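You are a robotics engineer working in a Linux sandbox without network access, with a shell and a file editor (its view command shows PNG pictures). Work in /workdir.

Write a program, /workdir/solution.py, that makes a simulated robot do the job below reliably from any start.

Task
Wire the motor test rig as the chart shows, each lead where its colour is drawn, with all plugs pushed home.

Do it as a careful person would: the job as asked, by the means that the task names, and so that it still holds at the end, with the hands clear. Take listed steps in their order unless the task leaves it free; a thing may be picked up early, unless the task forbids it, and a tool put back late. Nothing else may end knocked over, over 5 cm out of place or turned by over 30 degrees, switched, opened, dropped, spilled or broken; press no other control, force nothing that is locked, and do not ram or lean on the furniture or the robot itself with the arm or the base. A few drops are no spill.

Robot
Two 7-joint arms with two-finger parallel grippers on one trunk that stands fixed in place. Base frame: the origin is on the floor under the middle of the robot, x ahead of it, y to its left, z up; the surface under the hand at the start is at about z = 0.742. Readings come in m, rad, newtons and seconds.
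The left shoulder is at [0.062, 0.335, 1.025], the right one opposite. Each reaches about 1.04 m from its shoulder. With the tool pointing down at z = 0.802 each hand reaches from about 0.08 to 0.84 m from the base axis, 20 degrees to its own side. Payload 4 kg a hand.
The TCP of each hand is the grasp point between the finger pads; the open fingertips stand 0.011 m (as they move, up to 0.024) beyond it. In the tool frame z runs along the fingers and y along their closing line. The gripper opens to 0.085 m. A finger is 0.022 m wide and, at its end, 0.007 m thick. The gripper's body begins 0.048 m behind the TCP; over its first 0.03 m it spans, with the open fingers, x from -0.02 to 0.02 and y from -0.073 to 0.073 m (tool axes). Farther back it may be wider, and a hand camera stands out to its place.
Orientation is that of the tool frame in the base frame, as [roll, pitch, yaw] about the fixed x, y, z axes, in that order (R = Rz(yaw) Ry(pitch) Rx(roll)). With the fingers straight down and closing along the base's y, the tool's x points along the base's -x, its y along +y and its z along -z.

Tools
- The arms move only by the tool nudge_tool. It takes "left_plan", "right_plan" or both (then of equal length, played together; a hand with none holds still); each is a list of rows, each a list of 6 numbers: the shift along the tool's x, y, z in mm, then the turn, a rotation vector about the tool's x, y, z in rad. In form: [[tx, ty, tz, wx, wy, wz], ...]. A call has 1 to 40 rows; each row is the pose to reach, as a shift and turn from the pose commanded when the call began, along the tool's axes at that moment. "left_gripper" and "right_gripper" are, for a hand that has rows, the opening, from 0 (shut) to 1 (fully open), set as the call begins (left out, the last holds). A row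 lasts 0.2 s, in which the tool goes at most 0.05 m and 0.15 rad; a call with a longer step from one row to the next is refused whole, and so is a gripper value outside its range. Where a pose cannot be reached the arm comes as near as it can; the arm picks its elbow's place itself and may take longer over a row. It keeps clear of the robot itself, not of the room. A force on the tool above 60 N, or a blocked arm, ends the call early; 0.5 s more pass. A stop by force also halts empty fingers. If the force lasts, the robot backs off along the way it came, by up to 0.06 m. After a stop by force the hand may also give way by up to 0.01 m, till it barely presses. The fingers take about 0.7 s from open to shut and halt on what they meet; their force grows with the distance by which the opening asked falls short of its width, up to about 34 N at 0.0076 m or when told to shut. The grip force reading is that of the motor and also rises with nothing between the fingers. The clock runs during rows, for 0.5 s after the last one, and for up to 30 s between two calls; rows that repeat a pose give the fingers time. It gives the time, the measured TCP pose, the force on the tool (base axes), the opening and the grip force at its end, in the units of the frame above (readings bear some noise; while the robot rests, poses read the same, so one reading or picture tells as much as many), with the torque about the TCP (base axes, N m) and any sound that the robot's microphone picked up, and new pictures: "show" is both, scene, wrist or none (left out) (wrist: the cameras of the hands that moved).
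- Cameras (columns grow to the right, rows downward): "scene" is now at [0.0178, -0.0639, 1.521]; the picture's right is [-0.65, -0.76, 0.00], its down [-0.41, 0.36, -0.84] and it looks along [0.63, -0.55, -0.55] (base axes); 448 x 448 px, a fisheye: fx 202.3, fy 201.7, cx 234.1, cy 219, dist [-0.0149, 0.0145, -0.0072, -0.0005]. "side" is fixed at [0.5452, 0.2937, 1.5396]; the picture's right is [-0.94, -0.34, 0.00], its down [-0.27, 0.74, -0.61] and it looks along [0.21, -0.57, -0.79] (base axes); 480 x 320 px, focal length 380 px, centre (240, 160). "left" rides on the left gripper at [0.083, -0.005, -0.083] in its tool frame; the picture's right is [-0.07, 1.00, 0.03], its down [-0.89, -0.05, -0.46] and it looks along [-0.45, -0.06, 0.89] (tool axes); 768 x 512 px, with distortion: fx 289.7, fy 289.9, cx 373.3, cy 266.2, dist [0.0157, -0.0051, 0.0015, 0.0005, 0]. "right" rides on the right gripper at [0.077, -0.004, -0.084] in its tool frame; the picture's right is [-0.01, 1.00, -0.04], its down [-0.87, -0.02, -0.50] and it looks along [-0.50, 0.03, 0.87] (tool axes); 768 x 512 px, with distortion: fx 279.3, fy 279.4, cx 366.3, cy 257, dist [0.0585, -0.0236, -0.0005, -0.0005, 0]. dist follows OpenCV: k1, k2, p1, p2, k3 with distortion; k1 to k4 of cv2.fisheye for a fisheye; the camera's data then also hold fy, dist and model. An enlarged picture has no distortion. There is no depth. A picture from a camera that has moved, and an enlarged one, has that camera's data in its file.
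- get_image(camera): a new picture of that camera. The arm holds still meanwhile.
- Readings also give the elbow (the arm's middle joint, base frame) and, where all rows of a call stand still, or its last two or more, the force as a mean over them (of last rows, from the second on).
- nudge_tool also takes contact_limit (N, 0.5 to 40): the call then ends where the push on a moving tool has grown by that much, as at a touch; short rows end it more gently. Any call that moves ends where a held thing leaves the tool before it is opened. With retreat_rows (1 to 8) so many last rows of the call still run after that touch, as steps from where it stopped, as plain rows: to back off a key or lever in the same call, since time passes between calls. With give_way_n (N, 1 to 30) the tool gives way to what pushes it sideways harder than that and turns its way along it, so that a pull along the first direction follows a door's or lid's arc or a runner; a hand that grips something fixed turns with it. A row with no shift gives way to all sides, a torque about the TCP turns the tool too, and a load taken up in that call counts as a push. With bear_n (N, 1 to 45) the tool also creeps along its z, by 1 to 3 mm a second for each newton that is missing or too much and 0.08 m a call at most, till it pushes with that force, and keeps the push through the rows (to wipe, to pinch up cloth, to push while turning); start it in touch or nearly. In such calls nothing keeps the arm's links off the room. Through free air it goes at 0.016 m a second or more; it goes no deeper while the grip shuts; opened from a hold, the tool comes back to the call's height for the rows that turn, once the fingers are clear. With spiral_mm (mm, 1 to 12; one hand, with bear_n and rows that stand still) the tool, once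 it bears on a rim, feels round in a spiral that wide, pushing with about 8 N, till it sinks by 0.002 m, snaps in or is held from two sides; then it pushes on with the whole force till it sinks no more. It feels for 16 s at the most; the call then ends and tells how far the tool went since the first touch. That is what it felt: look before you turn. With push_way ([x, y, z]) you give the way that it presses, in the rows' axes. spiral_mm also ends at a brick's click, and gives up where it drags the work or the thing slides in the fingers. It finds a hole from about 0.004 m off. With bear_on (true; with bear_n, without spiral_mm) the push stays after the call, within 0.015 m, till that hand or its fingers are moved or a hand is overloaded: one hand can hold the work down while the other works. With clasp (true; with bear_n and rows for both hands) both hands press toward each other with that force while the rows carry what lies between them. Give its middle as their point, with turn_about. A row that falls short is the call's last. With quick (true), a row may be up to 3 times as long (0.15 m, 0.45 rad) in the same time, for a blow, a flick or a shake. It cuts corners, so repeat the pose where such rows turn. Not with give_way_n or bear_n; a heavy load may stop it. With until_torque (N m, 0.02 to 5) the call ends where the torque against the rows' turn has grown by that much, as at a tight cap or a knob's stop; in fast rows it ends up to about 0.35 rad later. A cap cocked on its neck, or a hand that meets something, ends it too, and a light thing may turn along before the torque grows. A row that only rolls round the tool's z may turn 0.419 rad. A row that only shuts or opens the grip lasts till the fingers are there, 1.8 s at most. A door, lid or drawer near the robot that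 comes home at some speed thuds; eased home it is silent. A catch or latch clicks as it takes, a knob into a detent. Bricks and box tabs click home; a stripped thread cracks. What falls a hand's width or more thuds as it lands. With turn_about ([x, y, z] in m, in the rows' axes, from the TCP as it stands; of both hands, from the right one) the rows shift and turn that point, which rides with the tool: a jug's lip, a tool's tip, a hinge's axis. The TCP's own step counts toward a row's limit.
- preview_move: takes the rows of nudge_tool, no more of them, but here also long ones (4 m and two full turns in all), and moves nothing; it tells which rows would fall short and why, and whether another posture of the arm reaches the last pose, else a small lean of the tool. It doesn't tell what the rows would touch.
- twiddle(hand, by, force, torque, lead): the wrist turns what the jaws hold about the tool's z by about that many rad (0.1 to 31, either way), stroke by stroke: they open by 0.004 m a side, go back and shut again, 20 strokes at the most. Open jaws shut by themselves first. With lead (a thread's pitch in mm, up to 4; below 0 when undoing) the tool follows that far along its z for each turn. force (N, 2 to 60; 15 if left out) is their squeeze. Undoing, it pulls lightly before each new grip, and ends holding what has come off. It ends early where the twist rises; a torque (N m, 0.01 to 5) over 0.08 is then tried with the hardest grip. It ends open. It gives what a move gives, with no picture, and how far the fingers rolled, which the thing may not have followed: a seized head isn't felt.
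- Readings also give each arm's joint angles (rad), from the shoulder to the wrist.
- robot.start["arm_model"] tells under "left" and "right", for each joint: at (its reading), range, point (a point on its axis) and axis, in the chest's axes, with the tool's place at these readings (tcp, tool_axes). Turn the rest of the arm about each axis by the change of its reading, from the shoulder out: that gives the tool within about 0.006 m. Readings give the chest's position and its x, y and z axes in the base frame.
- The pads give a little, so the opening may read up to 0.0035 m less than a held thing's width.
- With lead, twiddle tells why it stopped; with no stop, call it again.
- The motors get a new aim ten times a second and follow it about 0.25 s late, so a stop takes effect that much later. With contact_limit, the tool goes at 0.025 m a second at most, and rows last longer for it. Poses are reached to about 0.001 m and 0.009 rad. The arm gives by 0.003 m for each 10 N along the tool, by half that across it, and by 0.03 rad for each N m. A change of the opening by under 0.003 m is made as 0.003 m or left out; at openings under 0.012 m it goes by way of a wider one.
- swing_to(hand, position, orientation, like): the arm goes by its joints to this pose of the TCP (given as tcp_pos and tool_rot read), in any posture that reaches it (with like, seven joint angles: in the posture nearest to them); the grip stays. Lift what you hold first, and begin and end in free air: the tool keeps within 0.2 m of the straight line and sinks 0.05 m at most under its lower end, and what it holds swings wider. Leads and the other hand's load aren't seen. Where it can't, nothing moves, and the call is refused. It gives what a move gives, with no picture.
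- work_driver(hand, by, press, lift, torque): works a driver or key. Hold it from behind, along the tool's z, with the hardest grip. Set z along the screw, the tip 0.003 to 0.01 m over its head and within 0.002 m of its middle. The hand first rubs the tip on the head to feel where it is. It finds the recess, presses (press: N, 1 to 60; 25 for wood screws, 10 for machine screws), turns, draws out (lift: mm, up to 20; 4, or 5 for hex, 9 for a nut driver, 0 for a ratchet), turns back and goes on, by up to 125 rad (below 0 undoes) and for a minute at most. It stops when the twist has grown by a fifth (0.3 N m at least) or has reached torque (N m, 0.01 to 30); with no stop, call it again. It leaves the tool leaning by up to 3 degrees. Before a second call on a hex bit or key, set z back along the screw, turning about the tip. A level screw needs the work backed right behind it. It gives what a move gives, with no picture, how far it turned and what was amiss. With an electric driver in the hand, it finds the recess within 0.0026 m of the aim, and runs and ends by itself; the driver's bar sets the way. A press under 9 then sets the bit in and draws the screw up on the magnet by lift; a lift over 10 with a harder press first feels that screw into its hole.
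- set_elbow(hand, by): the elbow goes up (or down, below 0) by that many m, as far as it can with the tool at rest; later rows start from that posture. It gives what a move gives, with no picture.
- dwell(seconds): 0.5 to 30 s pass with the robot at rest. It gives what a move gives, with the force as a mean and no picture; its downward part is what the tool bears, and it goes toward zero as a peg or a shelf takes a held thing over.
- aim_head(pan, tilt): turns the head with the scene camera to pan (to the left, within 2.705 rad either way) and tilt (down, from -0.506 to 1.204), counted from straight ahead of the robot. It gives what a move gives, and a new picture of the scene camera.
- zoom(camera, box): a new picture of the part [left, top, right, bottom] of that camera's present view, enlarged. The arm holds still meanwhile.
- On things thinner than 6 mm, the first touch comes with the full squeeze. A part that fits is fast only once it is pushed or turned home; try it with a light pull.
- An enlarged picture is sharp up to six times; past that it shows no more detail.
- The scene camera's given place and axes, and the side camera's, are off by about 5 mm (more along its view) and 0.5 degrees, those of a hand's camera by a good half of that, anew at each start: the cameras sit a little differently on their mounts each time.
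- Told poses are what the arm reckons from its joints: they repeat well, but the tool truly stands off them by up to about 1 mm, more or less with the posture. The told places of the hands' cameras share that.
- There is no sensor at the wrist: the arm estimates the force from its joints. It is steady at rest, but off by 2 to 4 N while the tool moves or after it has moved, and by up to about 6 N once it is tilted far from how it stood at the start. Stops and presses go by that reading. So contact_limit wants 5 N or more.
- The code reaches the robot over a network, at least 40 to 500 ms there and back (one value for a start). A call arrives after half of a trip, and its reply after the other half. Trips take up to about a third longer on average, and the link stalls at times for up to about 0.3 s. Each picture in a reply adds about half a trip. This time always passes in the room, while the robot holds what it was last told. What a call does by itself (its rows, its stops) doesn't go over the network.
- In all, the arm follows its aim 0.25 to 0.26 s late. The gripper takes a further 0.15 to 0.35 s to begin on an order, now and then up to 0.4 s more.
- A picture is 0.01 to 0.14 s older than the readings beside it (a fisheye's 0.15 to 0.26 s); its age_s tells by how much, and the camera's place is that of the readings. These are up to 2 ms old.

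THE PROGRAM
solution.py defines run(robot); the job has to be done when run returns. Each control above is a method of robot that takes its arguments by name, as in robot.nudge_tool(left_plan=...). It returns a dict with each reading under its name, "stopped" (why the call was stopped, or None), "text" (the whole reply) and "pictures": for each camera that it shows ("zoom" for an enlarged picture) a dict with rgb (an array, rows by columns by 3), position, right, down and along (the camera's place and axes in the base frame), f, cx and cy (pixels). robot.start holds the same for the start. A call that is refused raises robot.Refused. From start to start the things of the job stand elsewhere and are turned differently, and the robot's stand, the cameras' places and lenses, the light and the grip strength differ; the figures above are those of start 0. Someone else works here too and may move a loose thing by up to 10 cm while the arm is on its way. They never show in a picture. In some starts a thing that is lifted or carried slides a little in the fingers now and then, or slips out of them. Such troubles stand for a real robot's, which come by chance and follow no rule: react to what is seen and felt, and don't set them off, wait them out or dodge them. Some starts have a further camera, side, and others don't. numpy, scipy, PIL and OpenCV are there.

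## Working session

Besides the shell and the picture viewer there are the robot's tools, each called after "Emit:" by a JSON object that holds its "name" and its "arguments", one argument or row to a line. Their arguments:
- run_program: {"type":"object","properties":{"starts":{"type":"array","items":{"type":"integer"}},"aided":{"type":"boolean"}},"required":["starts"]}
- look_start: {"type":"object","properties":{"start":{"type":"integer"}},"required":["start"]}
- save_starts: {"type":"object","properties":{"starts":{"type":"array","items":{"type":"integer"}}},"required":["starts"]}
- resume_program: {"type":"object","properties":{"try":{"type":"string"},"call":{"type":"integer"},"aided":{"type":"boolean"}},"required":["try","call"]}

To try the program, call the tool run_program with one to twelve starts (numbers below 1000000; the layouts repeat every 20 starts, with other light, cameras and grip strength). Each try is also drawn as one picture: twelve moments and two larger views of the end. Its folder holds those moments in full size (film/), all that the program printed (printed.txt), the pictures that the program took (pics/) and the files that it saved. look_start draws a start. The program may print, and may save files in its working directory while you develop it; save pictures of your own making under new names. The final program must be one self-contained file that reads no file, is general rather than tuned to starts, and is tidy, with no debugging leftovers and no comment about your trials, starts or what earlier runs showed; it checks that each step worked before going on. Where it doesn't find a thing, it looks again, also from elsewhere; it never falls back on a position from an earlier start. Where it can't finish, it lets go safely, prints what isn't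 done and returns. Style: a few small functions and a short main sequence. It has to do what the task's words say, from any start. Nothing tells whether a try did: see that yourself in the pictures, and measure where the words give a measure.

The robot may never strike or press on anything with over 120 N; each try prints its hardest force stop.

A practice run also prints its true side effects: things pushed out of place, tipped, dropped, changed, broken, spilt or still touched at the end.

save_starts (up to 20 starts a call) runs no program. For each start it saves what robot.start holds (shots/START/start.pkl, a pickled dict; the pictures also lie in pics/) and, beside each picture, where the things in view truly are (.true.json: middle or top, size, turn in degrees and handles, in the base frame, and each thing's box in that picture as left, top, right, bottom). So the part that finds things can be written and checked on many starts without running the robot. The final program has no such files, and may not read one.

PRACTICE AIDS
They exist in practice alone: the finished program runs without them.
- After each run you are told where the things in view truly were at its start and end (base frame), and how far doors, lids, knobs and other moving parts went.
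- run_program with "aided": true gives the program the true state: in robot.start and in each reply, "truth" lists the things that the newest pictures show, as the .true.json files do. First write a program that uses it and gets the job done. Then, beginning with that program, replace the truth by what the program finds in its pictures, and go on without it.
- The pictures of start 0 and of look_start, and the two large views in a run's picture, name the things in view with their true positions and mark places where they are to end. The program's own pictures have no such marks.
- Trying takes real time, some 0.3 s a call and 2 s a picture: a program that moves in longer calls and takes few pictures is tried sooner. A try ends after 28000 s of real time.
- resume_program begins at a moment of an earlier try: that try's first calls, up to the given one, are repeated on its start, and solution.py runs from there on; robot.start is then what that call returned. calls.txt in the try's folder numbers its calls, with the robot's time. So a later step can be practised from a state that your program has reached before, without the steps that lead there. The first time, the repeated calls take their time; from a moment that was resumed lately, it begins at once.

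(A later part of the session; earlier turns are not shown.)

Emit:
{"name": "run_program", "arguments": {
  "starts": [812,813,814,815,816,817,818,819,822,827,842,825]
}}

```text
start 812: the program ran to its end; ended at 9286 s after 5013 calls; force stops 0; side effects: none; picture: runs/051_start812/film.png
truly, at the start (base frame, m): black lead middle [0.843, -0.056, 0.745]; black plug middle [0.784, -0.003, 0.743], turned 93.0 degrees; black plug middle [0.775, -0.165, 0.743], turned -85.0 degrees; red lead middle [0.717, -0.189, 0.745]; red plug middle [0.697, -0.331, 0.743], turned 56.0 degrees; red plug middle [0.725, -0.146, 0.765], turned -91.0 degrees; orange lead middle [0.725, -0.14, 0.752]; orange plug middle [0.76, -0.273, 0.744], turned -149.0 degrees; orange plug middle [0.688, -0.03, 0.745], turned -1.0 degrees; yellow lead middle [0.782, -0.508, 0.746]; yellow plug middle [0.701, -0.492, 0.744], turned 178.0 degrees; yellow plug middle [0.705, -0.543, 0.744], turned 115.0 degrees; blue lead middle [0.678, -0.411, 0.745]; blue plug middle [0.64, -0.499, 0.744], turned 122.0 degrees; blue plug middle [0.699, -0.289, 0.744], turned 172.0 degrees; knurled nut middle [0.557, 0.159, 0.745], turned -92.0 degrees
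truly, at the end (base frame, m): black lead middle [0.662, -0.137, 0.773]; black plug middle [0.602, -0.208, 0.783], turned -95.0 degrees; black plug middle [0.604, -0.003, 0.783], turned -133.0 degrees; red lead middle [0.651, -0.142, 0.787]; red plug middle [0.601, -0.044, 0.783], turned -172.0 degrees; red plug middle [0.604, -0.107, 0.783], turned -109.0 degrees; orange lead middle [0.657, -0.218, 0.775]; orange plug middle [0.601, -0.149, 0.783], turned -147.0 degrees; orange plug middle [0.602, -0.248, 0.783], turned -95.0 degrees; yellow lead middle [0.686, -0.381, 0.773]; yellow plug middle [0.682, -0.29, 0.753], turned 78.0 degrees; yellow plug middle [0.765, -0.475, 0.749], turned -60.0 degrees; blue lead middle [0.662, -0.311, 0.768]; blue plug middle [0.677, -0.202, 0.752], turned 144.0 degrees; blue plug middle [0.601, -0.334, 0.783], turned -102.0 degrees
Not done: no plug is home in the sockets [7, 9, 10], counted from the supply.

start 813: the program ran to its end; ended at 3302 s after 1740 calls; force stops 0; side effects: none; picture: runs/051_start813/film.png
truly, at the start (base frame, m): black lead middle [0.726, -0.196, 0.748]; black plug middle [0.693, -0.089, 0.746], turned -144.0 degrees; black plug middle [0.785, -0.152, 0.746], turned 121.0 degrees; red lead middle [0.697, 0.028, 0.759]; red plug middle [0.688, 0.029, 0.747], turned -12.0 degrees; red plug middle [0.689, 0.073, 0.749], turned -146.0 degrees; orange lead middle [0.766, -0.042, 0.752]; orange plug middle [0.751, 0.06, 0.746], turned 56.0 degrees; orange plug middle [0.688, -0.181, 0.75], turned -172.0 degrees; yellow lead middle [0.718, -0.42, 0.753]; yellow plug middle [0.676, -0.471, 0.746], turned 170.0 degrees; yellow plug middle [0.767, -0.498, 0.746], turned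 -71.0 degrees; blue lead middle [0.783, -0.408, 0.747]; blue plug middle [0.818, -0.454, 0.746], turned -174.0 degrees; blue plug middle [0.724, -0.361, 0.749], turned -179.0 degrees; knurled nut middle [0.62, 0.196, 0.748], turned -133.0 degrees
truly, at the end (base frame, m): black lead middle [0.619, -0.112, 0.789]; black plug middle [0.607, 0.014, 0.786], turned -121.0 degrees; black plug middle [0.606, -0.187, 0.787], turned 2.0 degrees; red lead middle [0.655, -0.075, 0.788]; red plug middle [0.608, -0.089, 0.786], turned -87.0 degrees; red plug middle [0.607, -0.026, 0.786], turned -126.0 degrees; orange lead middle [0.667, -0.191, 0.777]; orange plug middle [0.608, -0.132, 0.786], turned -137.0 degrees; orange plug middle [0.609, -0.234, 0.786], turned -133.0 degrees; yellow lead middle [0.652, -0.367, 0.784]; yellow plug middle [0.605, -0.386, 0.787], turned 126.0 degrees; yellow plug middle [0.61, -0.28, 0.786], turned -139.0 degrees; blue lead middle [0.673, -0.373, 0.782]; blue plug middle [0.612, -0.317, 0.786], turned -87.0 degrees; blue plug middle [0.612, -0.427, 0.787], turned -132.0 degrees; crossbar middle [0.59, 0.483, 0.75], turned -96.0 degrees
All plugs are home.

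start 814: the program ran to its end; ended at 1566 s after 806 calls; force stops 0; side effects: none; picture: runs/051_start814/film.png
truly, at the start (base frame, m): black lead middle [0.761, -0.23, 0.752]; black plug middle [0.77, -0.163, 0.753], turned 90.0 degrees; black plug middle [0.661, -0.305, 0.757], turned 86.0 degrees; red lead middle [0.824, -0.234, 0.752]; red plug middle [0.801, -0.083, 0.753], turned 154.0 degrees; red plug middle [0.795, -0.326, 0.754], turned 98.0 degrees; orange lead middle [0.678, -0.368, 0.759]; orange plug middle [0.659, -0.246, 0.759], turned -102.0 degrees; orange plug middle [0.632, -0.485, 0.757], turned 89.0 degrees; yellow lead middle [0.648, -0.593, 0.76]; yellow plug middle [0.619, -0.575, 0.753], turned 19.0 degrees; yellow plug middle [0.64, -0.662, 0.753], turned -137.0 degrees; blue lead middle [0.742, -0.572, 0.754]; blue plug middle [0.674, -0.565, 0.755], turned -39.0 degrees; blue plug middle [0.79, -0.58, 0.756], turned 152.0 degrees; knurled nut middle [0.594, 0.018, 0.754], turned -119.0 degrees
truly, at the end (base frame, m): black lead middle [0.622, -0.263, 0.793]; black plug middle [0.6, -0.155, 0.793], turned -127.0 degrees; black plug middle [0.57, -0.359, 0.793], turned -105.0 degrees; red lead middle [0.625, -0.252, 0.808]; red plug middle [0.585, -0.259, 0.793], turned -123.0 degrees; red plug middle [0.594, -0.195, 0.793], turned -126.0 degrees; orange lead middle [0.585, -0.328, 0.81]; orange plug middle [0.573, -0.293, 0.793], turned 37.0 degrees; orange plug middle [0.563, -0.394, 0.793], turned -43.0 degrees; yellow lead middle [0.558, -0.494, 0.8]; yellow plug middle [0.54, -0.551, 0.793], turned -134.0 degrees; yellow plug middle [0.556, -0.445, 0.793], turned -127.0 degrees; blue lead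 middle [0.552, -0.519, 0.81]; blue plug middle [0.547, -0.486, 0.793], turned 178.0 degrees; blue plug middle [0.535, -0.588, 0.793], turned -87.0 degrees
All plugs are home.

start 815: the program ran to its end; ended at 2339 s after 1239 calls; force stops 0; side effects: none; picture: runs/051_start815/film.png
truly, at the start (base frame, m): black lead middle [0.762, -0.213, 0.745]; black plug middle [0.752, -0.119, 0.742], turned 72.0 degrees; black plug middle [0.652, -0.227, 0.743], turned 52.0 degrees; red lead middle [0.673, -0.316, 0.749]; red plug middle [0.628, -0.375, 0.744], turned 37.0 degrees; red plug middle [0.755, -0.342, 0.741], turned 170.0 degrees; orange lead middle [0.681, -0.467, 0.741]; orange plug middle [0.741, -0.427, 0.741], turned -22.0 degrees; orange plug middle [0.668, -0.628, 0.741], turned -98.0 degrees; yellow lead middle [0.645, -0.535, 0.742]; yellow plug middle [0.619, -0.418, 0.743], turned -13.0 degrees; yellow plug middle [0.58, -0.647, 0.742], turned 172.0 degrees; blue lead middle [0.639, -0.435, 0.747]; blue plug middle [0.577, -0.566, 0.744], turned -12.0 degrees; blue plug middle [0.634, -0.283, 0.744], turned -12.0 degrees; black detector middle [0.659, 0.032, 0.747], turned -160.0 degrees
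truly, at the end (base frame, m): black lead middle [0.576, -0.27, 0.781]; black plug middle [0.547, -0.333, 0.781], turned -123.0 degrees; black plug middle [0.59, -0.128, 0.781], turned -98.0 degrees; red lead middle [0.624, -0.236, 0.776]; red plug middle [0.568, -0.23, 0.782], turned -74.0 degrees; red plug middle [0.582, -0.169, 0.781], turned -112.0 degrees; orange lead middle [0.55, -0.383, 0.792]; orange plug middle [0.559, -0.273, 0.781], turned -146.0 degrees; orange plug middle [0.539, -0.368, 0.781], turned -67.0 degrees; yellow lead middle [0.505, -0.463, 0.791]; yellow plug middle [0.507, -0.521, 0.781], turned -112.0 degrees; yellow plug middle [0.527, -0.419, 0.781], turned -168.0 degrees; blue lead middle [0.505, -0.466, 0.779]; blue plug middle [0.522, -0.454, 0.781], turned -99.0 degrees; blue plug middle [0.495, -0.554, 0.781], turned 1.0 degrees
All plugs are home.

start 816: the program ran to its end; ended at 4332 s after 2159 calls; force stops 0; side effects: none; picture: runs/051_start816/film.png
truly, at the start (base frame, m): black lead middle [0.738, -0.249, 0.765]; black plug middle [0.707, -0.25, 0.753], turned -171.0 degrees; black plug middle [0.722, -0.288, 0.751], turned 162.0 degrees; red lead middle [0.738, -0.261, 0.754]; red plug middle [0.719, -0.348, 0.751], turned 166.0 degrees; red plug middle [0.728, -0.191, 0.753], turned 73.0 degrees; orange lead middle [0.803, -0.169, 0.756]; orange plug middle [0.824, -0.27, 0.751], turned 140.0 degrees; orange plug middle [0.871, -0.046, 0.751], turned -8.0 degrees; yellow lead middle [0.792, -0.512, 0.748]; yellow plug middle [0.692, -0.48, 0.754], turned 176.0 degrees; yellow plug middle [0.757, -0.615, 0.752], turned 156.0 degrees; blue lead middle [0.736, -0.576, 0.751]; blue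 plug middle [0.739, -0.477, 0.773], turned -93.0 degrees; blue plug middle [0.641, -0.56, 0.751], turned 83.0 degrees; black detector middle [0.655, 0.108, 0.757], turned -151.0 degrees
truly, at the end (base frame, m): black lead middle [0.648, -0.176, 0.819]; black plug middle [0.637, -0.077, 0.791], turned -123.0 degrees; black plug middle [0.626, -0.285, 0.791], turned -140.0 degrees; red lead middle [0.649, -0.203, 0.803]; red plug middle [0.635, -0.117, 0.791], turned -133.0 degrees; red plug middle [0.632, -0.18, 0.791], turned -98.0 degrees; orange lead middle [0.646, -0.259, 0.806]; orange plug middle [0.624, -0.319, 0.791], turned -53.0 degrees; orange plug middle [0.63, -0.219, 0.791], turned -86.0 degrees; yellow lead middle [0.642, -0.406, 0.808]; yellow plug middle [0.616, -0.364, 0.791], turned 40.0 degrees; yellow plug middle [0.616, -0.478, 0.791], turned -144.0 degrees; blue lead middle [0.674, -0.442, 0.789]; blue plug middle [0.616, -0.513, 0.791], turned -71.0 degrees; blue plug middle [0.62, -0.409, 0.791], turned -119.0 degrees
All plugs are home.

start 817: the program ran to its end; ended at 1669 s after 815 calls; force stops 1, the hardest at 60 N; side effects: none; picture: runs/051_start817/film.png
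truly, at the start (base frame, m): black lead middle [0.771, -0.097, 0.767]; black plug middle [0.732, -0.162, 0.755], turned -9.0 degrees; black plug middle [0.714, -0.071, 0.756], turned 108.0 degrees; red lead middle [0.72, -0.28, 0.754]; red plug middle [0.634, -0.366, 0.758], turned -4.0 degrees; red plug middle [0.721, -0.282, 0.755], turned -121.0 degrees; orange lead middle [0.705, -0.242, 0.764]; orange plug middle [0.664, -0.168, 0.756], turned -50.0 degrees; orange plug middle [0.663, -0.247, 0.756], turned 170.0 degrees; yellow lead middle [0.784, -0.509, 0.763]; yellow plug middle [0.705, -0.47, 0.755], turned -45.0 degrees; yellow plug middle [0.698, -0.514, 0.755], turned -16.0 degrees; blue lead middle [0.712, -0.552, 0.756]; blue plug middle [0.641, -0.543, 0.755], turned 154.0 degrees; blue plug middle [0.668, -0.62, 0.755], turned -144.0 degrees; square pillar middle [0.756, 0.046, 0.816], turned -34.0 degrees
truly, at the end (base frame, m): black lead middle [0.611, -0.196, 0.795]; black plug middle [0.563, -0.306, 0.795], turned -124.0 degrees; black plug middle [0.579, -0.097, 0.795], turned -94.0 degrees; red lead middle [0.598, -0.205, 0.806]; red plug middle [0.576, -0.139, 0.795], turned -125.0 degrees; red plug middle [0.571, -0.199, 0.795], turned -59.0 degrees; orange lead middle [0.591, -0.322, 0.805]; orange plug middle [0.56, -0.346, 0.795], turned -134.0 degrees; orange plug middle [0.567, -0.245, 0.795], turned -148.0 degrees; yellow lead middle [0.611, -0.483, 0.811]; yellow plug middle [0.548, -0.499, 0.795], turned -153.0 degrees; yellow plug middle [0.558, -0.389, 0.795], turned -94.0 degrees; blue lead middle [0.606, -0.478, 0.788]; blue plug middle [0.547, -0.536, 0.795], turned -93.0 degrees; blue plug middle [0.553, -0.432,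 0.795], turned -143.0 degrees
All plugs are home.

start 818: the program ran to its end; ended at 2233 s after 1161 calls; force stops 1, the hardest at 60 N; side effects: none; picture: runs/051_start818/film.png
truly, at the start (base frame, m): black lead middle [0.848, -0.07, 0.744]; black plug middle [0.77, -0.036, 0.748], turned 77.0 degrees; black plug middle [0.808, -0.033, 0.747], turned -55.0 degrees; red lead middle [0.661, -0.22, 0.774]; red plug middle [0.669, -0.108, 0.747], turned -134.0 degrees; red plug middle [0.67, -0.188, 0.747], turned 34.0 degrees; orange lead middle [0.764, -0.078, 0.745]; orange plug middle [0.715, 0.068, 0.747], turned 138.0 degrees; orange plug middle [0.758, -0.098, 0.747], turned -163.0 degrees; yellow lead middle [0.678, -0.384, 0.75]; yellow plug middle [0.661, -0.485, 0.75], turned 138.0 degrees; yellow plug middle [0.688, -0.243, 0.748], turned 180.0 degrees; blue lead middle [0.741, -0.442, 0.745]; blue plug middle [0.678, -0.341, 0.748], turned -14.0 degrees; blue plug middle [0.768, -0.549, 0.748], turned 156.0 degrees; knurled nut middle [0.567, 0.149, 0.748], turned -76.0 degrees
truly, at the end (base frame, m): black lead middle [0.656, -0.127, 0.792]; black plug middle [0.589, -0.021, 0.787], turned -65.0 degrees; black plug middle [0.587, -0.229, 0.787], turned -91.0 degrees; red lead middle [0.663, -0.105, 0.779]; red plug middle [0.587, -0.13, 0.787], turned -128.0 degrees; red plug middle [0.589, -0.062, 0.787], turned -87.0 degrees; orange lead middle [0.611, -0.224, 0.795]; orange plug middle [0.58, -0.273, 0.787], turned 143.0 degrees; orange plug middle [0.585, -0.171, 0.787], turned -155.0 degrees; yellow lead middle [0.647, -0.38, 0.777]; yellow plug middle [0.585, -0.423, 0.787], turned -102.0 degrees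; yellow plug middle [0.586, -0.317, 0.787], turned -109.0 degrees; blue lead middle [0.656, -0.413, 0.787]; blue plug middle [0.585, -0.464, 0.787], turned -115.0 degrees; blue plug middle [0.585, -0.358, 0.787], turned -138.0 degrees
All plugs are home.

start 819: the program ran to its end; ended at 2027 s after 1006 calls; force stops 0; side effects: none; picture: runs/051_start819/film.png
truly, at the start (base frame, m): black lead middle [0.776, -0.103, 0.763]; black plug middle [0.697, -0.056, 0.75], turned 82.0 degrees; black plug middle [0.686, -0.127, 0.751], turned 156.0 degrees; red lead middle [0.865, -0.202, 0.754]; red plug middle [0.917, -0.16, 0.747], turned -22.0 degrees; red plug middle [0.817, -0.189, 0.747], turned 165.0 degrees; orange lead middle [0.666, -0.441, 0.752]; orange plug middle [0.647, -0.451, 0.748], turned 59.0 degrees; orange plug middle [0.655, -0.543, 0.749], turned -163.0 degrees; yellow lead middle [0.737, -0.435, 0.748]; yellow plug middle [0.676, -0.504, 0.75], turned 172.0 degrees; yellow plug middle [0.766, -0.368, 0.748], turned -20.0 degrees; blue lead middle [0.68, -0.503, 0.755]; blue plug middle [0.7, -0.611, 0.747], turned -142.0 degrees; blue plug middle [0.639, -0.413, 0.767], turned 4.0 degrees; knurled nut middle [0.628, 0.124, 0.749], turned -65.0 degrees
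truly, at the end (base frame, m): black lead middle [0.656, -0.167, 0.783]; black plug middle [0.592, -0.275, 0.787], turned -101.0 degrees; black plug middle [0.621, -0.07, 0.787], turned -102.0 degrees; red lead middle [0.624, -0.126, 0.788]; red plug middle [0.6, -0.17, 0.788], turned 43.0 degrees; red plug middle [0.613, -0.112, 0.787], turned -160.0 degrees; orange lead middle [0.655, -0.24, 0.786]; orange plug middle [0.6, -0.213, 0.788], turned -100.0 degrees; orange plug middle [0.586, -0.314, 0.787], turned -99.0 degrees; yellow lead middle [0.624, -0.433, 0.793]; yellow plug middle [0.565, -0.466, 0.787], turned -106.0 degrees; yellow plug middle [0.58, -0.358, 0.787], turned -80.0 degrees; blue lead middle [0.619, -0.456, 0.785]; blue plug middle [0.559, -0.506, 0.787], turned -116.0 degrees; blue plug middle [0.573, -0.401, 0.787], turned -125.0 degrees
All plugs are home.

start 822: the program ran to its end; ended at 2430 s after 1315 calls; force stops 0; side effects: none; picture: runs/051_start822/film.png
truly, at the start (base frame, m): black lead middle [0.865, -0.174, 0.737]; black plug middle [0.867, -0.232, 0.737], turned -108.0 degrees; black plug middle [0.828, -0.137, 0.737], turned 90.0 degrees; red lead middle [0.779, -0.262, 0.735]; red plug middle [0.76, -0.08, 0.737], turned -84.0 degrees; red plug middle [0.779, -0.431, 0.737], turned 14.0 degrees; orange lead middle [0.687, -0.439, 0.743]; orange plug middle [0.67, -0.352, 0.741], turned -123.0 degrees; orange plug middle [0.62, -0.54, 0.737], turned 67.0 degrees; yellow lead middle [0.746, -0.567, 0.75]; yellow plug middle [0.696, -0.511, 0.737], turned -126.0 degrees; yellow plug middle [0.693, -0.609, 0.737], turned 99.0 degrees; blue lead middle [0.693, -0.391, 0.741]; blue plug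 middle [0.751, -0.234, 0.737], turned 131.0 degrees; blue plug middle [0.629, -0.523, 0.746], turned 167.0 degrees; knurled nut middle [0.586, 0.127, 0.738], turned -142.0 degrees
truly, at the end (base frame, m): black lead middle [0.614, -0.237, 0.776]; black plug middle [0.572, -0.333, 0.777], turned 170.0 degrees; black plug middle [0.615, -0.126, 0.777], turned -100.0 degrees; red lead middle [0.618, -0.206, 0.795]; red plug middle [0.6, -0.163, 0.777], turned 69.0 degrees; red plug middle [0.595, -0.231, 0.777], turned -123.0 degrees; orange lead middle [0.605, -0.365, 0.779]; orange plug middle [0.564, -0.365, 0.777], turned 12.0 degrees; orange plug middle [0.588, -0.269, 0.777], turned -109.0 degrees; yellow lead middle [0.591, -0.489, 0.778]; yellow plug middle [0.539, -0.522, 0.777], turned -146.0 degrees; yellow plug middle [0.559, -0.417, 0.777], turned -150.0 degrees; blue lead middle [0.58, -0.478, 0.784]; blue plug middle [0.553, -0.454, 0.777], turned -112.0 degrees; blue plug middle [0.534, -0.558, 0.777], turned -87.0 degrees
All plugs are home.

start 827: the program ran to its end; ended at 3115 s after 1573 calls; force stops 0; side effects: none; picture: runs/051_start827/film.png
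truly, at the start (base frame, m): black lead middle [0.69, -0.101, 0.745]; black plug middle [0.623, 0.018, 0.738], turned 175.0 degrees; black plug middle [0.687, -0.208, 0.741], turned -111.0 degrees; red lead middle [0.724, -0.036, 0.738]; red plug middle [0.702, 0.038, 0.738], turned 136.0 degrees; red plug middle [0.762, -0.152, 0.738], turned -145.0 degrees; orange lead middle [0.695, -0.432, 0.741]; orange plug middle [0.682, -0.532, 0.739], turned 174.0 degrees; orange plug middle [0.642, -0.442, 0.738], turned 120.0 degrees; yellow lead middle [0.7, -0.482, 0.741]; yellow plug middle [0.647, -0.514, 0.738], turned -68.0 degrees; yellow plug middle [0.669, -0.585, 0.738], turned -110.0 degrees; blue lead middle [0.715, -0.469, 0.745]; blue plug middle [0.743, -0.423, 0.738], turned 115.0 degrees; blue plug middle [0.652, -0.548, 0.738], turned -178.0 degrees; knurled nut middle [0.554, 0.181, 0.74], turned -44.0 degrees
truly, at the end (base frame, m): black lead middle [0.627, -0.157, 0.774]; black plug middle [0.59, -0.037, 0.778], turned -106.0 degrees; black plug middle [0.565, -0.245, 0.778], turned 128.0 degrees; red lead middle [0.657, -0.102, 0.784]; red plug middle [0.581, -0.14, 0.778], turned -72.0 degrees; red plug middle [0.585, -0.079, 0.778], turned -142.0 degrees; orange lead middle [0.593, -0.294, 0.783]; orange plug middle [0.561, -0.281, 0.778], turned 67.0 degrees; orange plug middle [0.577, -0.183, 0.778], turned -129.0 degrees; yellow lead middle [0.613, -0.387, 0.79]; yellow plug middle [0.555, -0.435, 0.778], turned -93.0 degrees; yellow plug middle [0.564, -0.331, 0.778], turned -126.0 degrees; blue lead middle [0.587, -0.412, 0.793]; blue plug middle [0.545, -0.472, 0.778], turned 40.0 degrees; blue plug middle [0.561, -0.366, 0.778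], turned -59.0 degrees
All plugs are home.

start 842: the program ran to its end; ended at 1839 s after 915 calls; force stops 0; side effects: none; picture: runs/051_start842/film.png
truly, at the start (base frame, m): black lead middle [0.865, -0.174, 0.737]; black plug middle [0.867, -0.232, 0.737], turned -107.0 degrees; black plug middle [0.828, -0.136, 0.737], turned 89.0 degrees; red lead middle [0.779, -0.262, 0.735]; red plug middle [0.76, -0.08, 0.737], turned -84.0 degrees; red plug middle [0.779, -0.43, 0.737], turned 20.0 degrees; orange lead middle [0.689, -0.438, 0.743]; orange plug middle [0.67, -0.353, 0.741], turned -120.0 degrees; orange plug middle [0.622, -0.542, 0.737], turned 63.0 degrees; yellow lead middle [0.746, -0.567, 0.75]; yellow plug middle [0.696, -0.512, 0.737], turned -120.0 degrees; yellow plug middle [0.694, -0.609, 0.737], turned 99.0 degrees; blue lead middle [0.692, -0.392, 0.742]; blue plug middle [0.75, -0.235, 0.737], turned 29.0 degrees; blue plug middle [0.625, -0.521, 0.746], turned 142.0 degrees; knurled nut middle [0.586, 0.128, 0.738], turned -142.0 degrees
truly, at the end (base frame, m): black lead middle [0.616, -0.239, 0.778]; black plug middle [0.572, -0.332, 0.777], turned 166.0 degrees; black plug middle [0.615, -0.126, 0.777], turned -106.0 degrees; red lead middle [0.653, -0.189, 0.774]; red plug middle [0.596, -0.228, 0.777], turned -84.0 degrees; red plug middle [0.607, -0.167, 0.777], turned -134.0 degrees; orange lead middle [0.581, -0.344, 0.785]; orange plug middle [0.563, -0.371, 0.777], turned 131.0 degrees; orange plug middle [0.585, -0.264, 0.777], turned -10.0 degrees; yellow lead middle [0.601, -0.473, 0.779]; yellow plug middle [0.56, -0.416, 0.777], turned -139.0 degrees; yellow plug middle [0.539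, -0.522, 0.777], turned -151.0 degrees; blue lead middle [0.57, -0.455, 0.79]; blue plug middle [0.553, -0.454, 0.777], turned -106.0 degrees; blue plug middle [0.534, -0.559, 0.777], turned -106.0 degrees
All plugs are home.

start 825: the program ran to its end; ended at 2639 s after 1253 calls; force stops 0; side effects: none; picture: runs/051_start825/film.png
truly, at the start (base frame, m): black lead middle [0.726, -0.104, 0.75]; black plug middle [0.678, -0.169, 0.748], turned 178.0 degrees; black plug middle [0.68, -0.095, 0.744], turned -36.0 degrees; red lead middle [0.774, -0.137, 0.754]; red plug middle [0.752, -0.201, 0.744], turned -164.0 degrees; red plug middle [0.812, -0.183, 0.744], turned -157.0 degrees; orange lead middle [0.751, -0.137, 0.751]; orange plug middle [0.767, 0.014, 0.744], turned -16.0 degrees; orange plug middle [0.698, -0.24, 0.744], turned -10.0 degrees; yellow lead middle [0.768, -0.298, 0.75]; yellow plug middle [0.712, -0.339, 0.744], turned 17.0 degrees; yellow plug middle [0.726, -0.253, 0.746], turned -164.0 degrees; blue lead middle [0.804, -0.505, 0.746]; blue plug middle [0.789, -0.542, 0.748], turned 85.0 degrees; blue plug middle [0.794, -0.409, 0.745], turned -16.0 degrees; knurled nut middle [0.584, 0.133, 0.745], turned -54.0 degrees
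truly, at the end (base frame, m): black lead middle [0.632, -0.171, 0.785]; black plug middle [0.606, -0.241, 0.784], turned -7.0 degrees; black plug middle [0.597, -0.041, 0.784], turned -125.0 degrees; red lead middle [0.634, -0.115, 0.792]; red plug middle [0.602, -0.146, 0.784], turned -134.0 degrees; red plug middle [0.599, -0.081, 0.784], turned -125.0 degrees; orange lead middle [0.638, -0.213, 0.781]; orange plug middle [0.599, -0.186, 0.784], turned 132.0 degrees; orange plug middle [0.61, -0.288, 0.784], turned -138.0 degrees; yellow lead middle [0.644, -0.379, 0.788]; yellow plug middle [0.615, -0.441, 0.784], turned 155.0 degrees; yellow plug middle [0.613, -0.334, 0.784], turned -135.0 degrees; blue lead middle [0.673, -0.427, 0.781]; blue plug middle [0.616, -0.372, 0.784], turned -111.0 degrees; blue plug middle [0.622, -0.48, 0.784], turned -130.0 degrees; crossbar middle [0.533, 0.385, 0.748], turned -73.0 degrees
All plugs are home.
```

View /workdir/runs/051_start812/film.png

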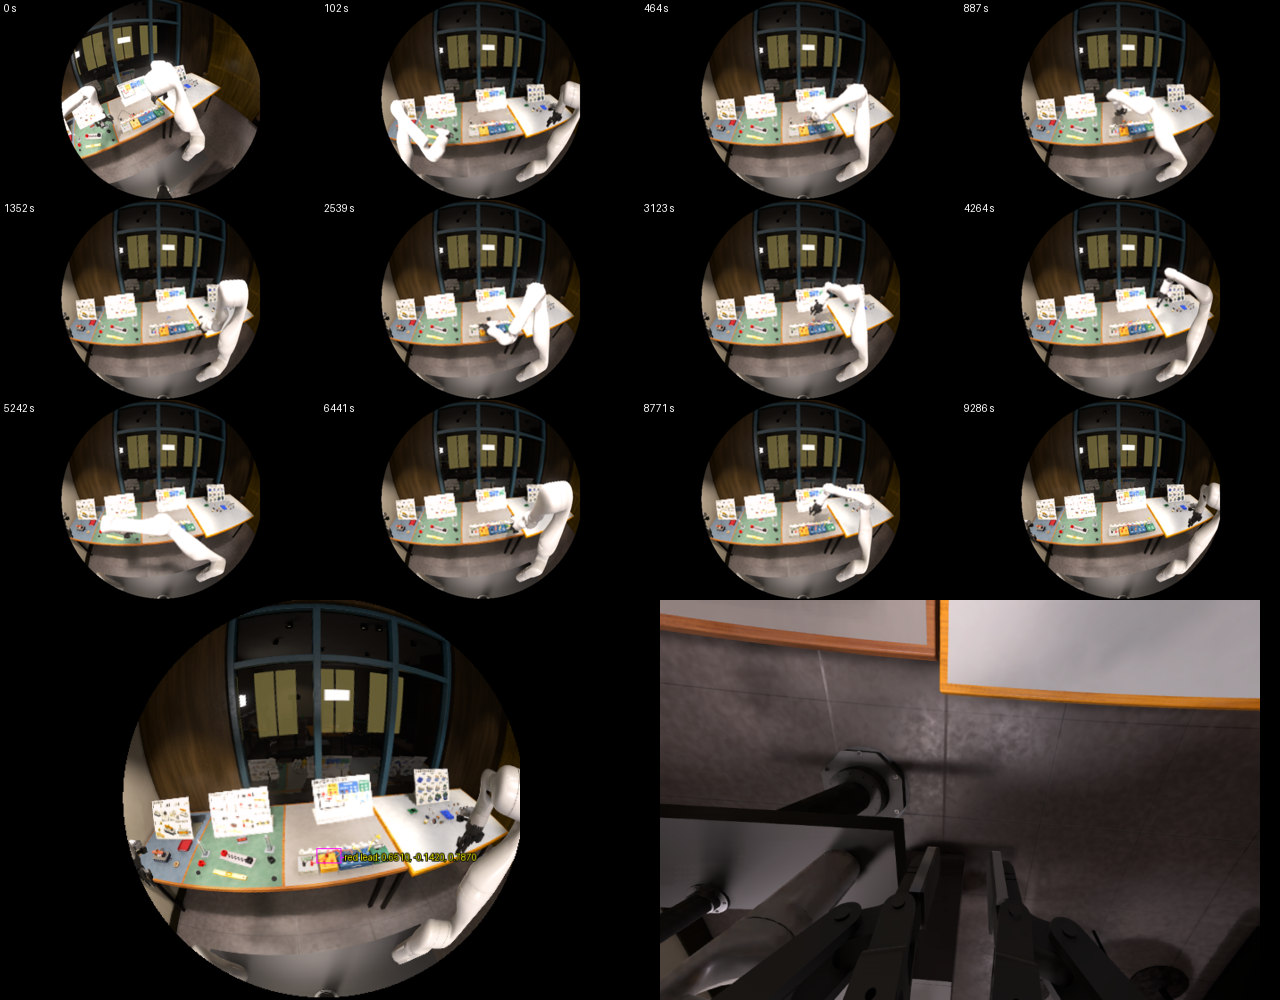

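```bash
cd /workdir; cat dev/pv.py; ls runs/051_start812/pics | grep png | wc -l; ls runs/051_start812/pics | grep png | tail -30 | tr '\n' ' '; echo; grep -c twiddle runs/051_start812/calls.txt; ls -l --time-style=full-iso runs/051_*/printed.txt | awk '{print $7, $9}'
```

```text
import sys,glob,os
from PIL import Image, ImageDraw
run=sys.argv[1]
fs=sorted(glob.glob(f'runs/{run}/pics/*zoom.png'), key=lambda f:int(os.path.basename(f).split('_')[0]))
zs=[int(l.split()[0]) for l in open(f'runs/{run}/calls.txt') if l.split()[3]=='zoom']
ch=[next((f,z) for f,z in zip(fs,zs) if z>=int(n)) for n in sys.argv[2:]]
im=Image.new('RGB',(1620,360*((len(ch)+2)//3)))
for i,(f,z) in enumerate(ch):
    p=((i%3)*540,(i//3)*360); im.paste(Image.open(f).resize((540,360)),p); ImageDraw.Draw(im).text((p[0]+5,p[1]+5),str(z),fill=(255,0,255))
im.save('view/a.png')
1324
835_zoom.png 859_zoom.png 861_zoom.png 864_zoom.png 866_zoom.png 876_zoom.png 879_zoom.png 900_zoom.png 902_zoom.png 904_zoom.png 906_zoom.png 908_zoom.png 910_zoom.png 912_zoom.png 928_zoom.png 930_zoom.png 932_zoom.png 934_zoom.png 944_zoom.png 946_zoom.png 948_zoom.png 950_zoom.png 968_zoom.png 970_zoom.png 972_zoom.png 974_zoom.png 987_zoom.png 990_zoom.png 992_zoom.png 994_zoom.png 
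2
12:40:29.219329984 runs/051_start812/printed.txt
11:04:03.709821779 runs/051_start813/printed.txt
10:40:34.755026533 runs/051_start814/printed.txt
10:50:50.364908745 runs/051_start815/printed.txt
11:30:15.573190492 runs/051_start816/printed.txt
10:36:49.391017028 runs/051_start817/printed.txt
10:47:26.461394192 runs/051_start818/printed.txt
10:42:55.801034140 runs/051_start819/printed.txt
10:50:03.159050508 runs/051_start822/printed.txt
10:52:26.027056534 runs/051_start825/printed.txt
11:09:30.744378052 runs/051_start827/printed.txt
10:39:13.104609736 runs/051_start842/printed.txt
```

```bash
cd /workdir; python3 dev/pv.py 051_start812 760 860 930 1100 1400 1800 2400 3000 3600 4300 4800 4930
```

```text
(no output)
```

View /workdir/view/a.png

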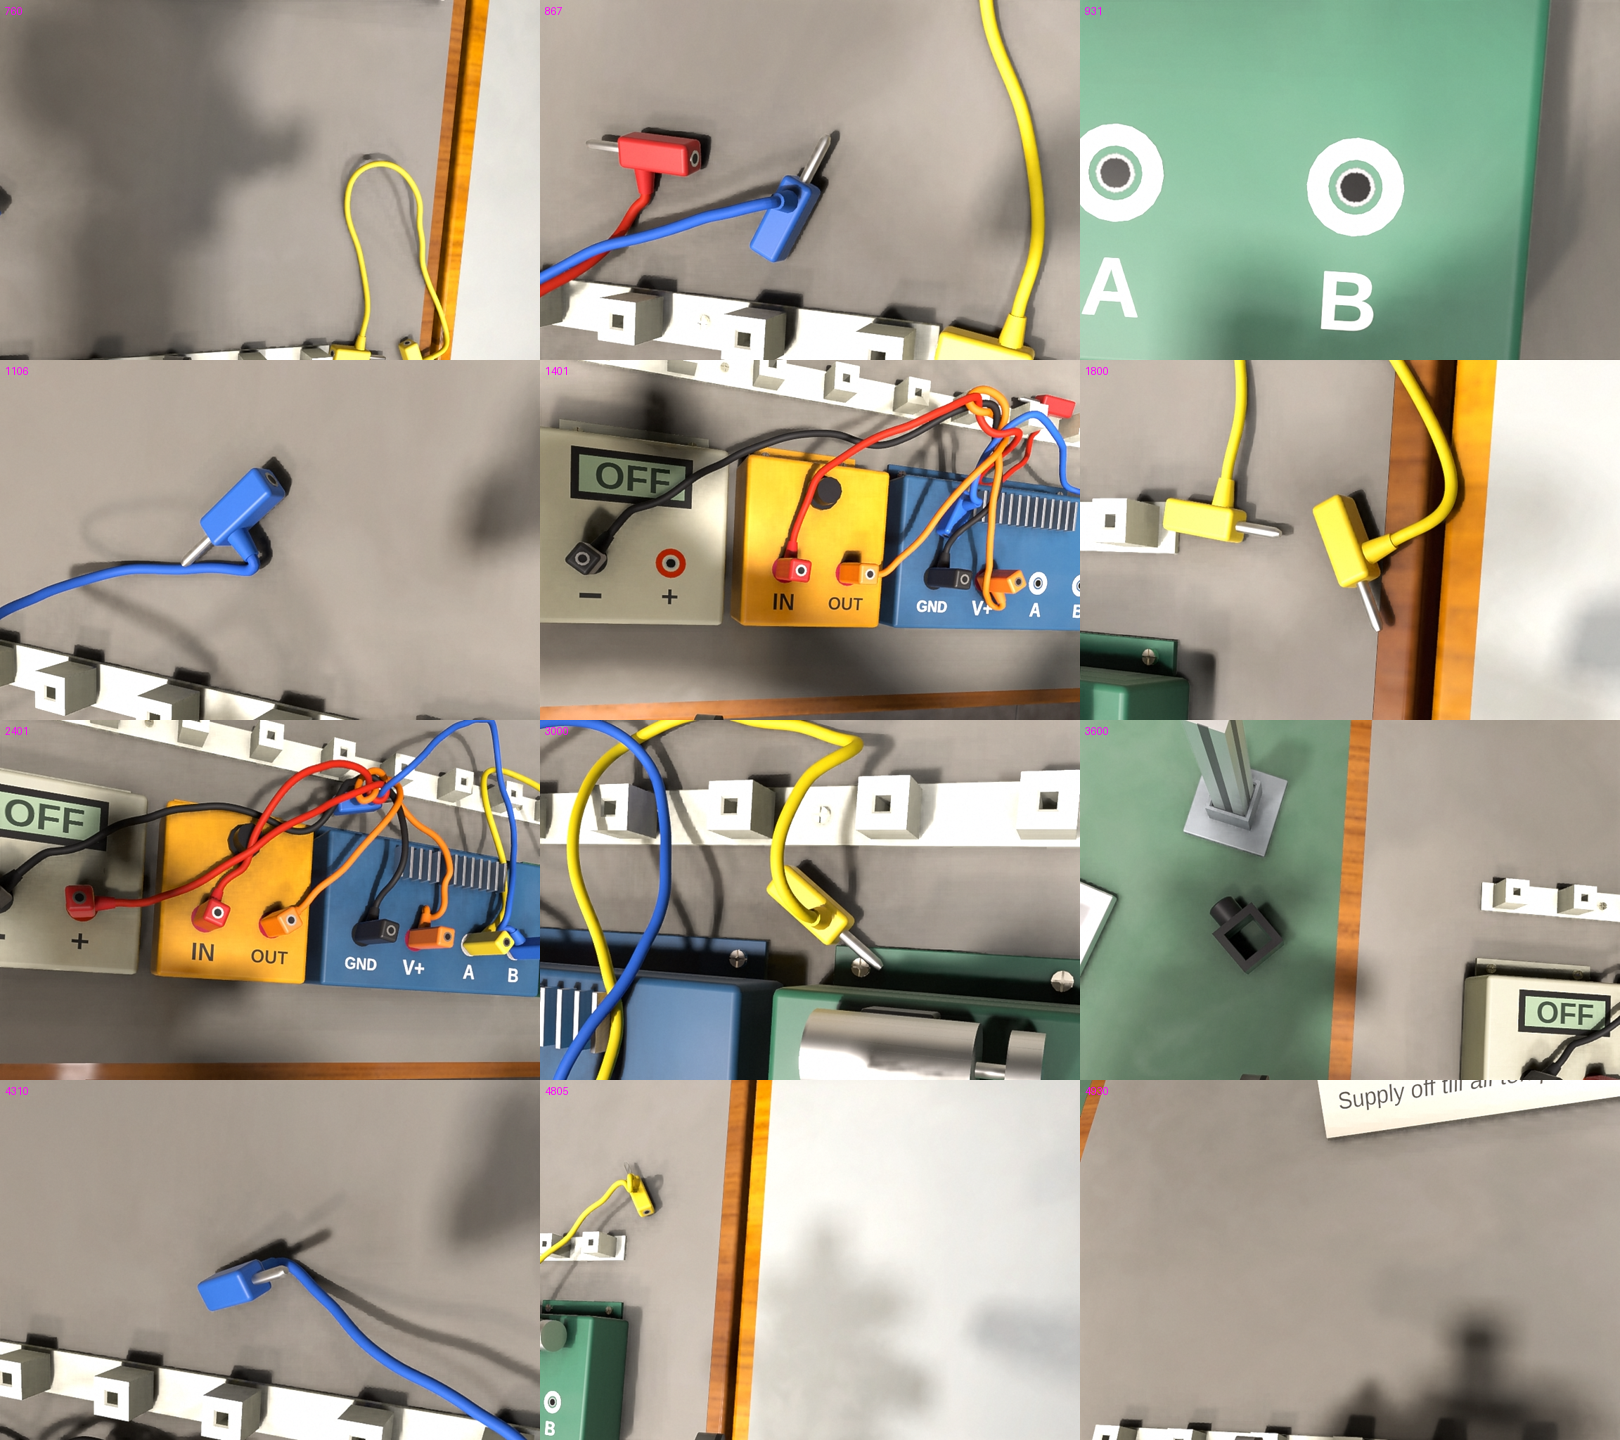

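```bash
cd /workdir; cmp solution.py runs/051_start825/solution.py && echo "same as tested"; wc -l solution.py; grep -n -E "open\(|pickle|truth|print\(|imwrite|\.save\(" solution.py; grep -n -E "^(import|from) " solution.py
```

```text
same as tested
1417 solution.py
1404:            print(f'Not done: no plug is home in the sockets {missing}, counted from the supply.')
1406:            print('All plugs are home.')
7:from collections import namedtuple
8:from contextlib import suppress
9:from itertools import product
10:from operator import attrgetter
12:import cv2
13:import numpy as np
14:from scipy.ndimage import correlate1d, median_filter
15:from scipy.optimize import least_squares
16:from scipy.spatial.transform import Rotation
```

View /workdir/runs/051_start825/film.png

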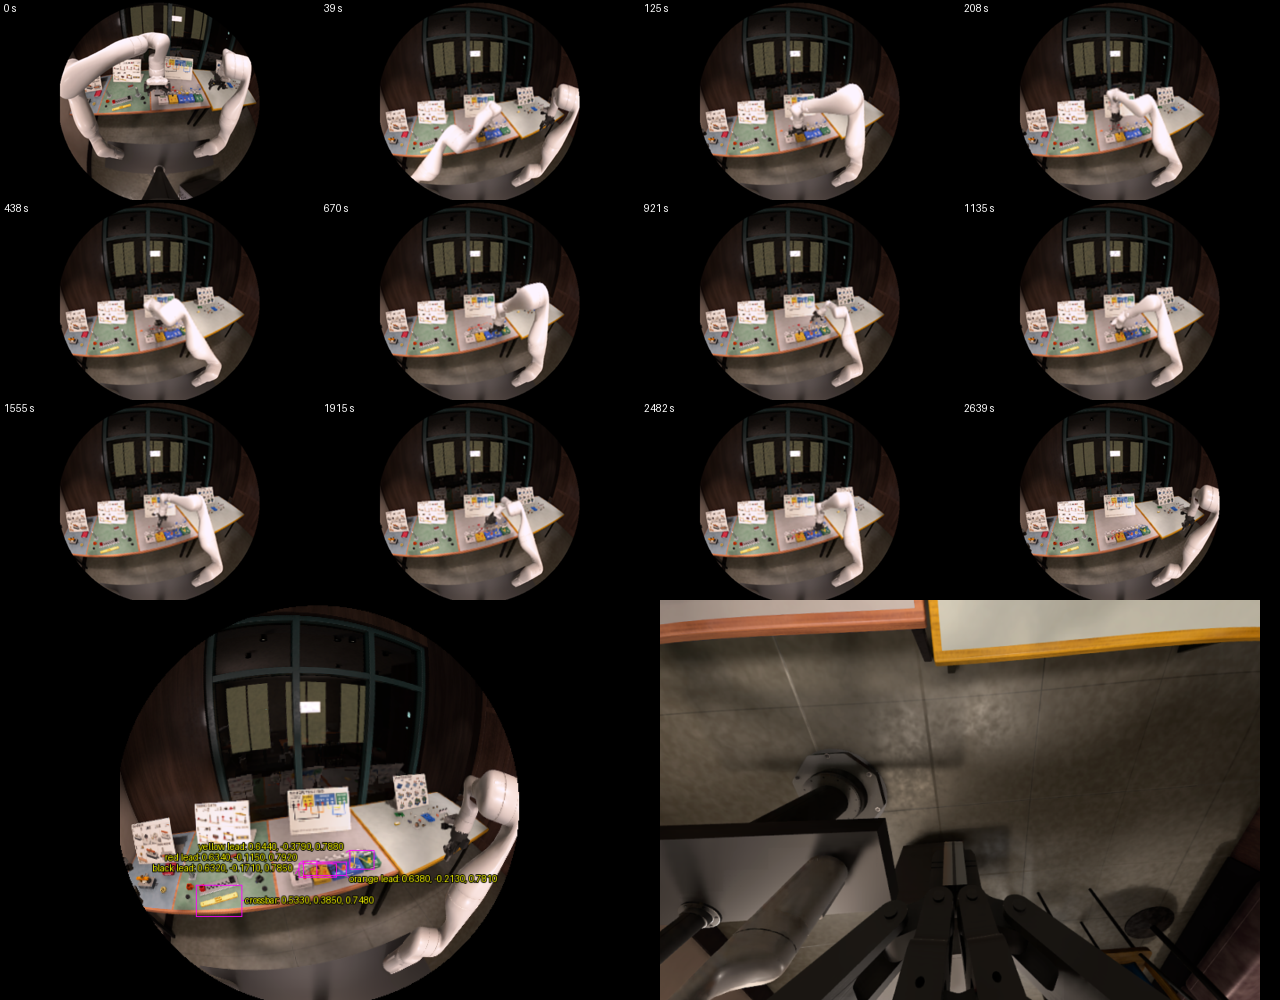

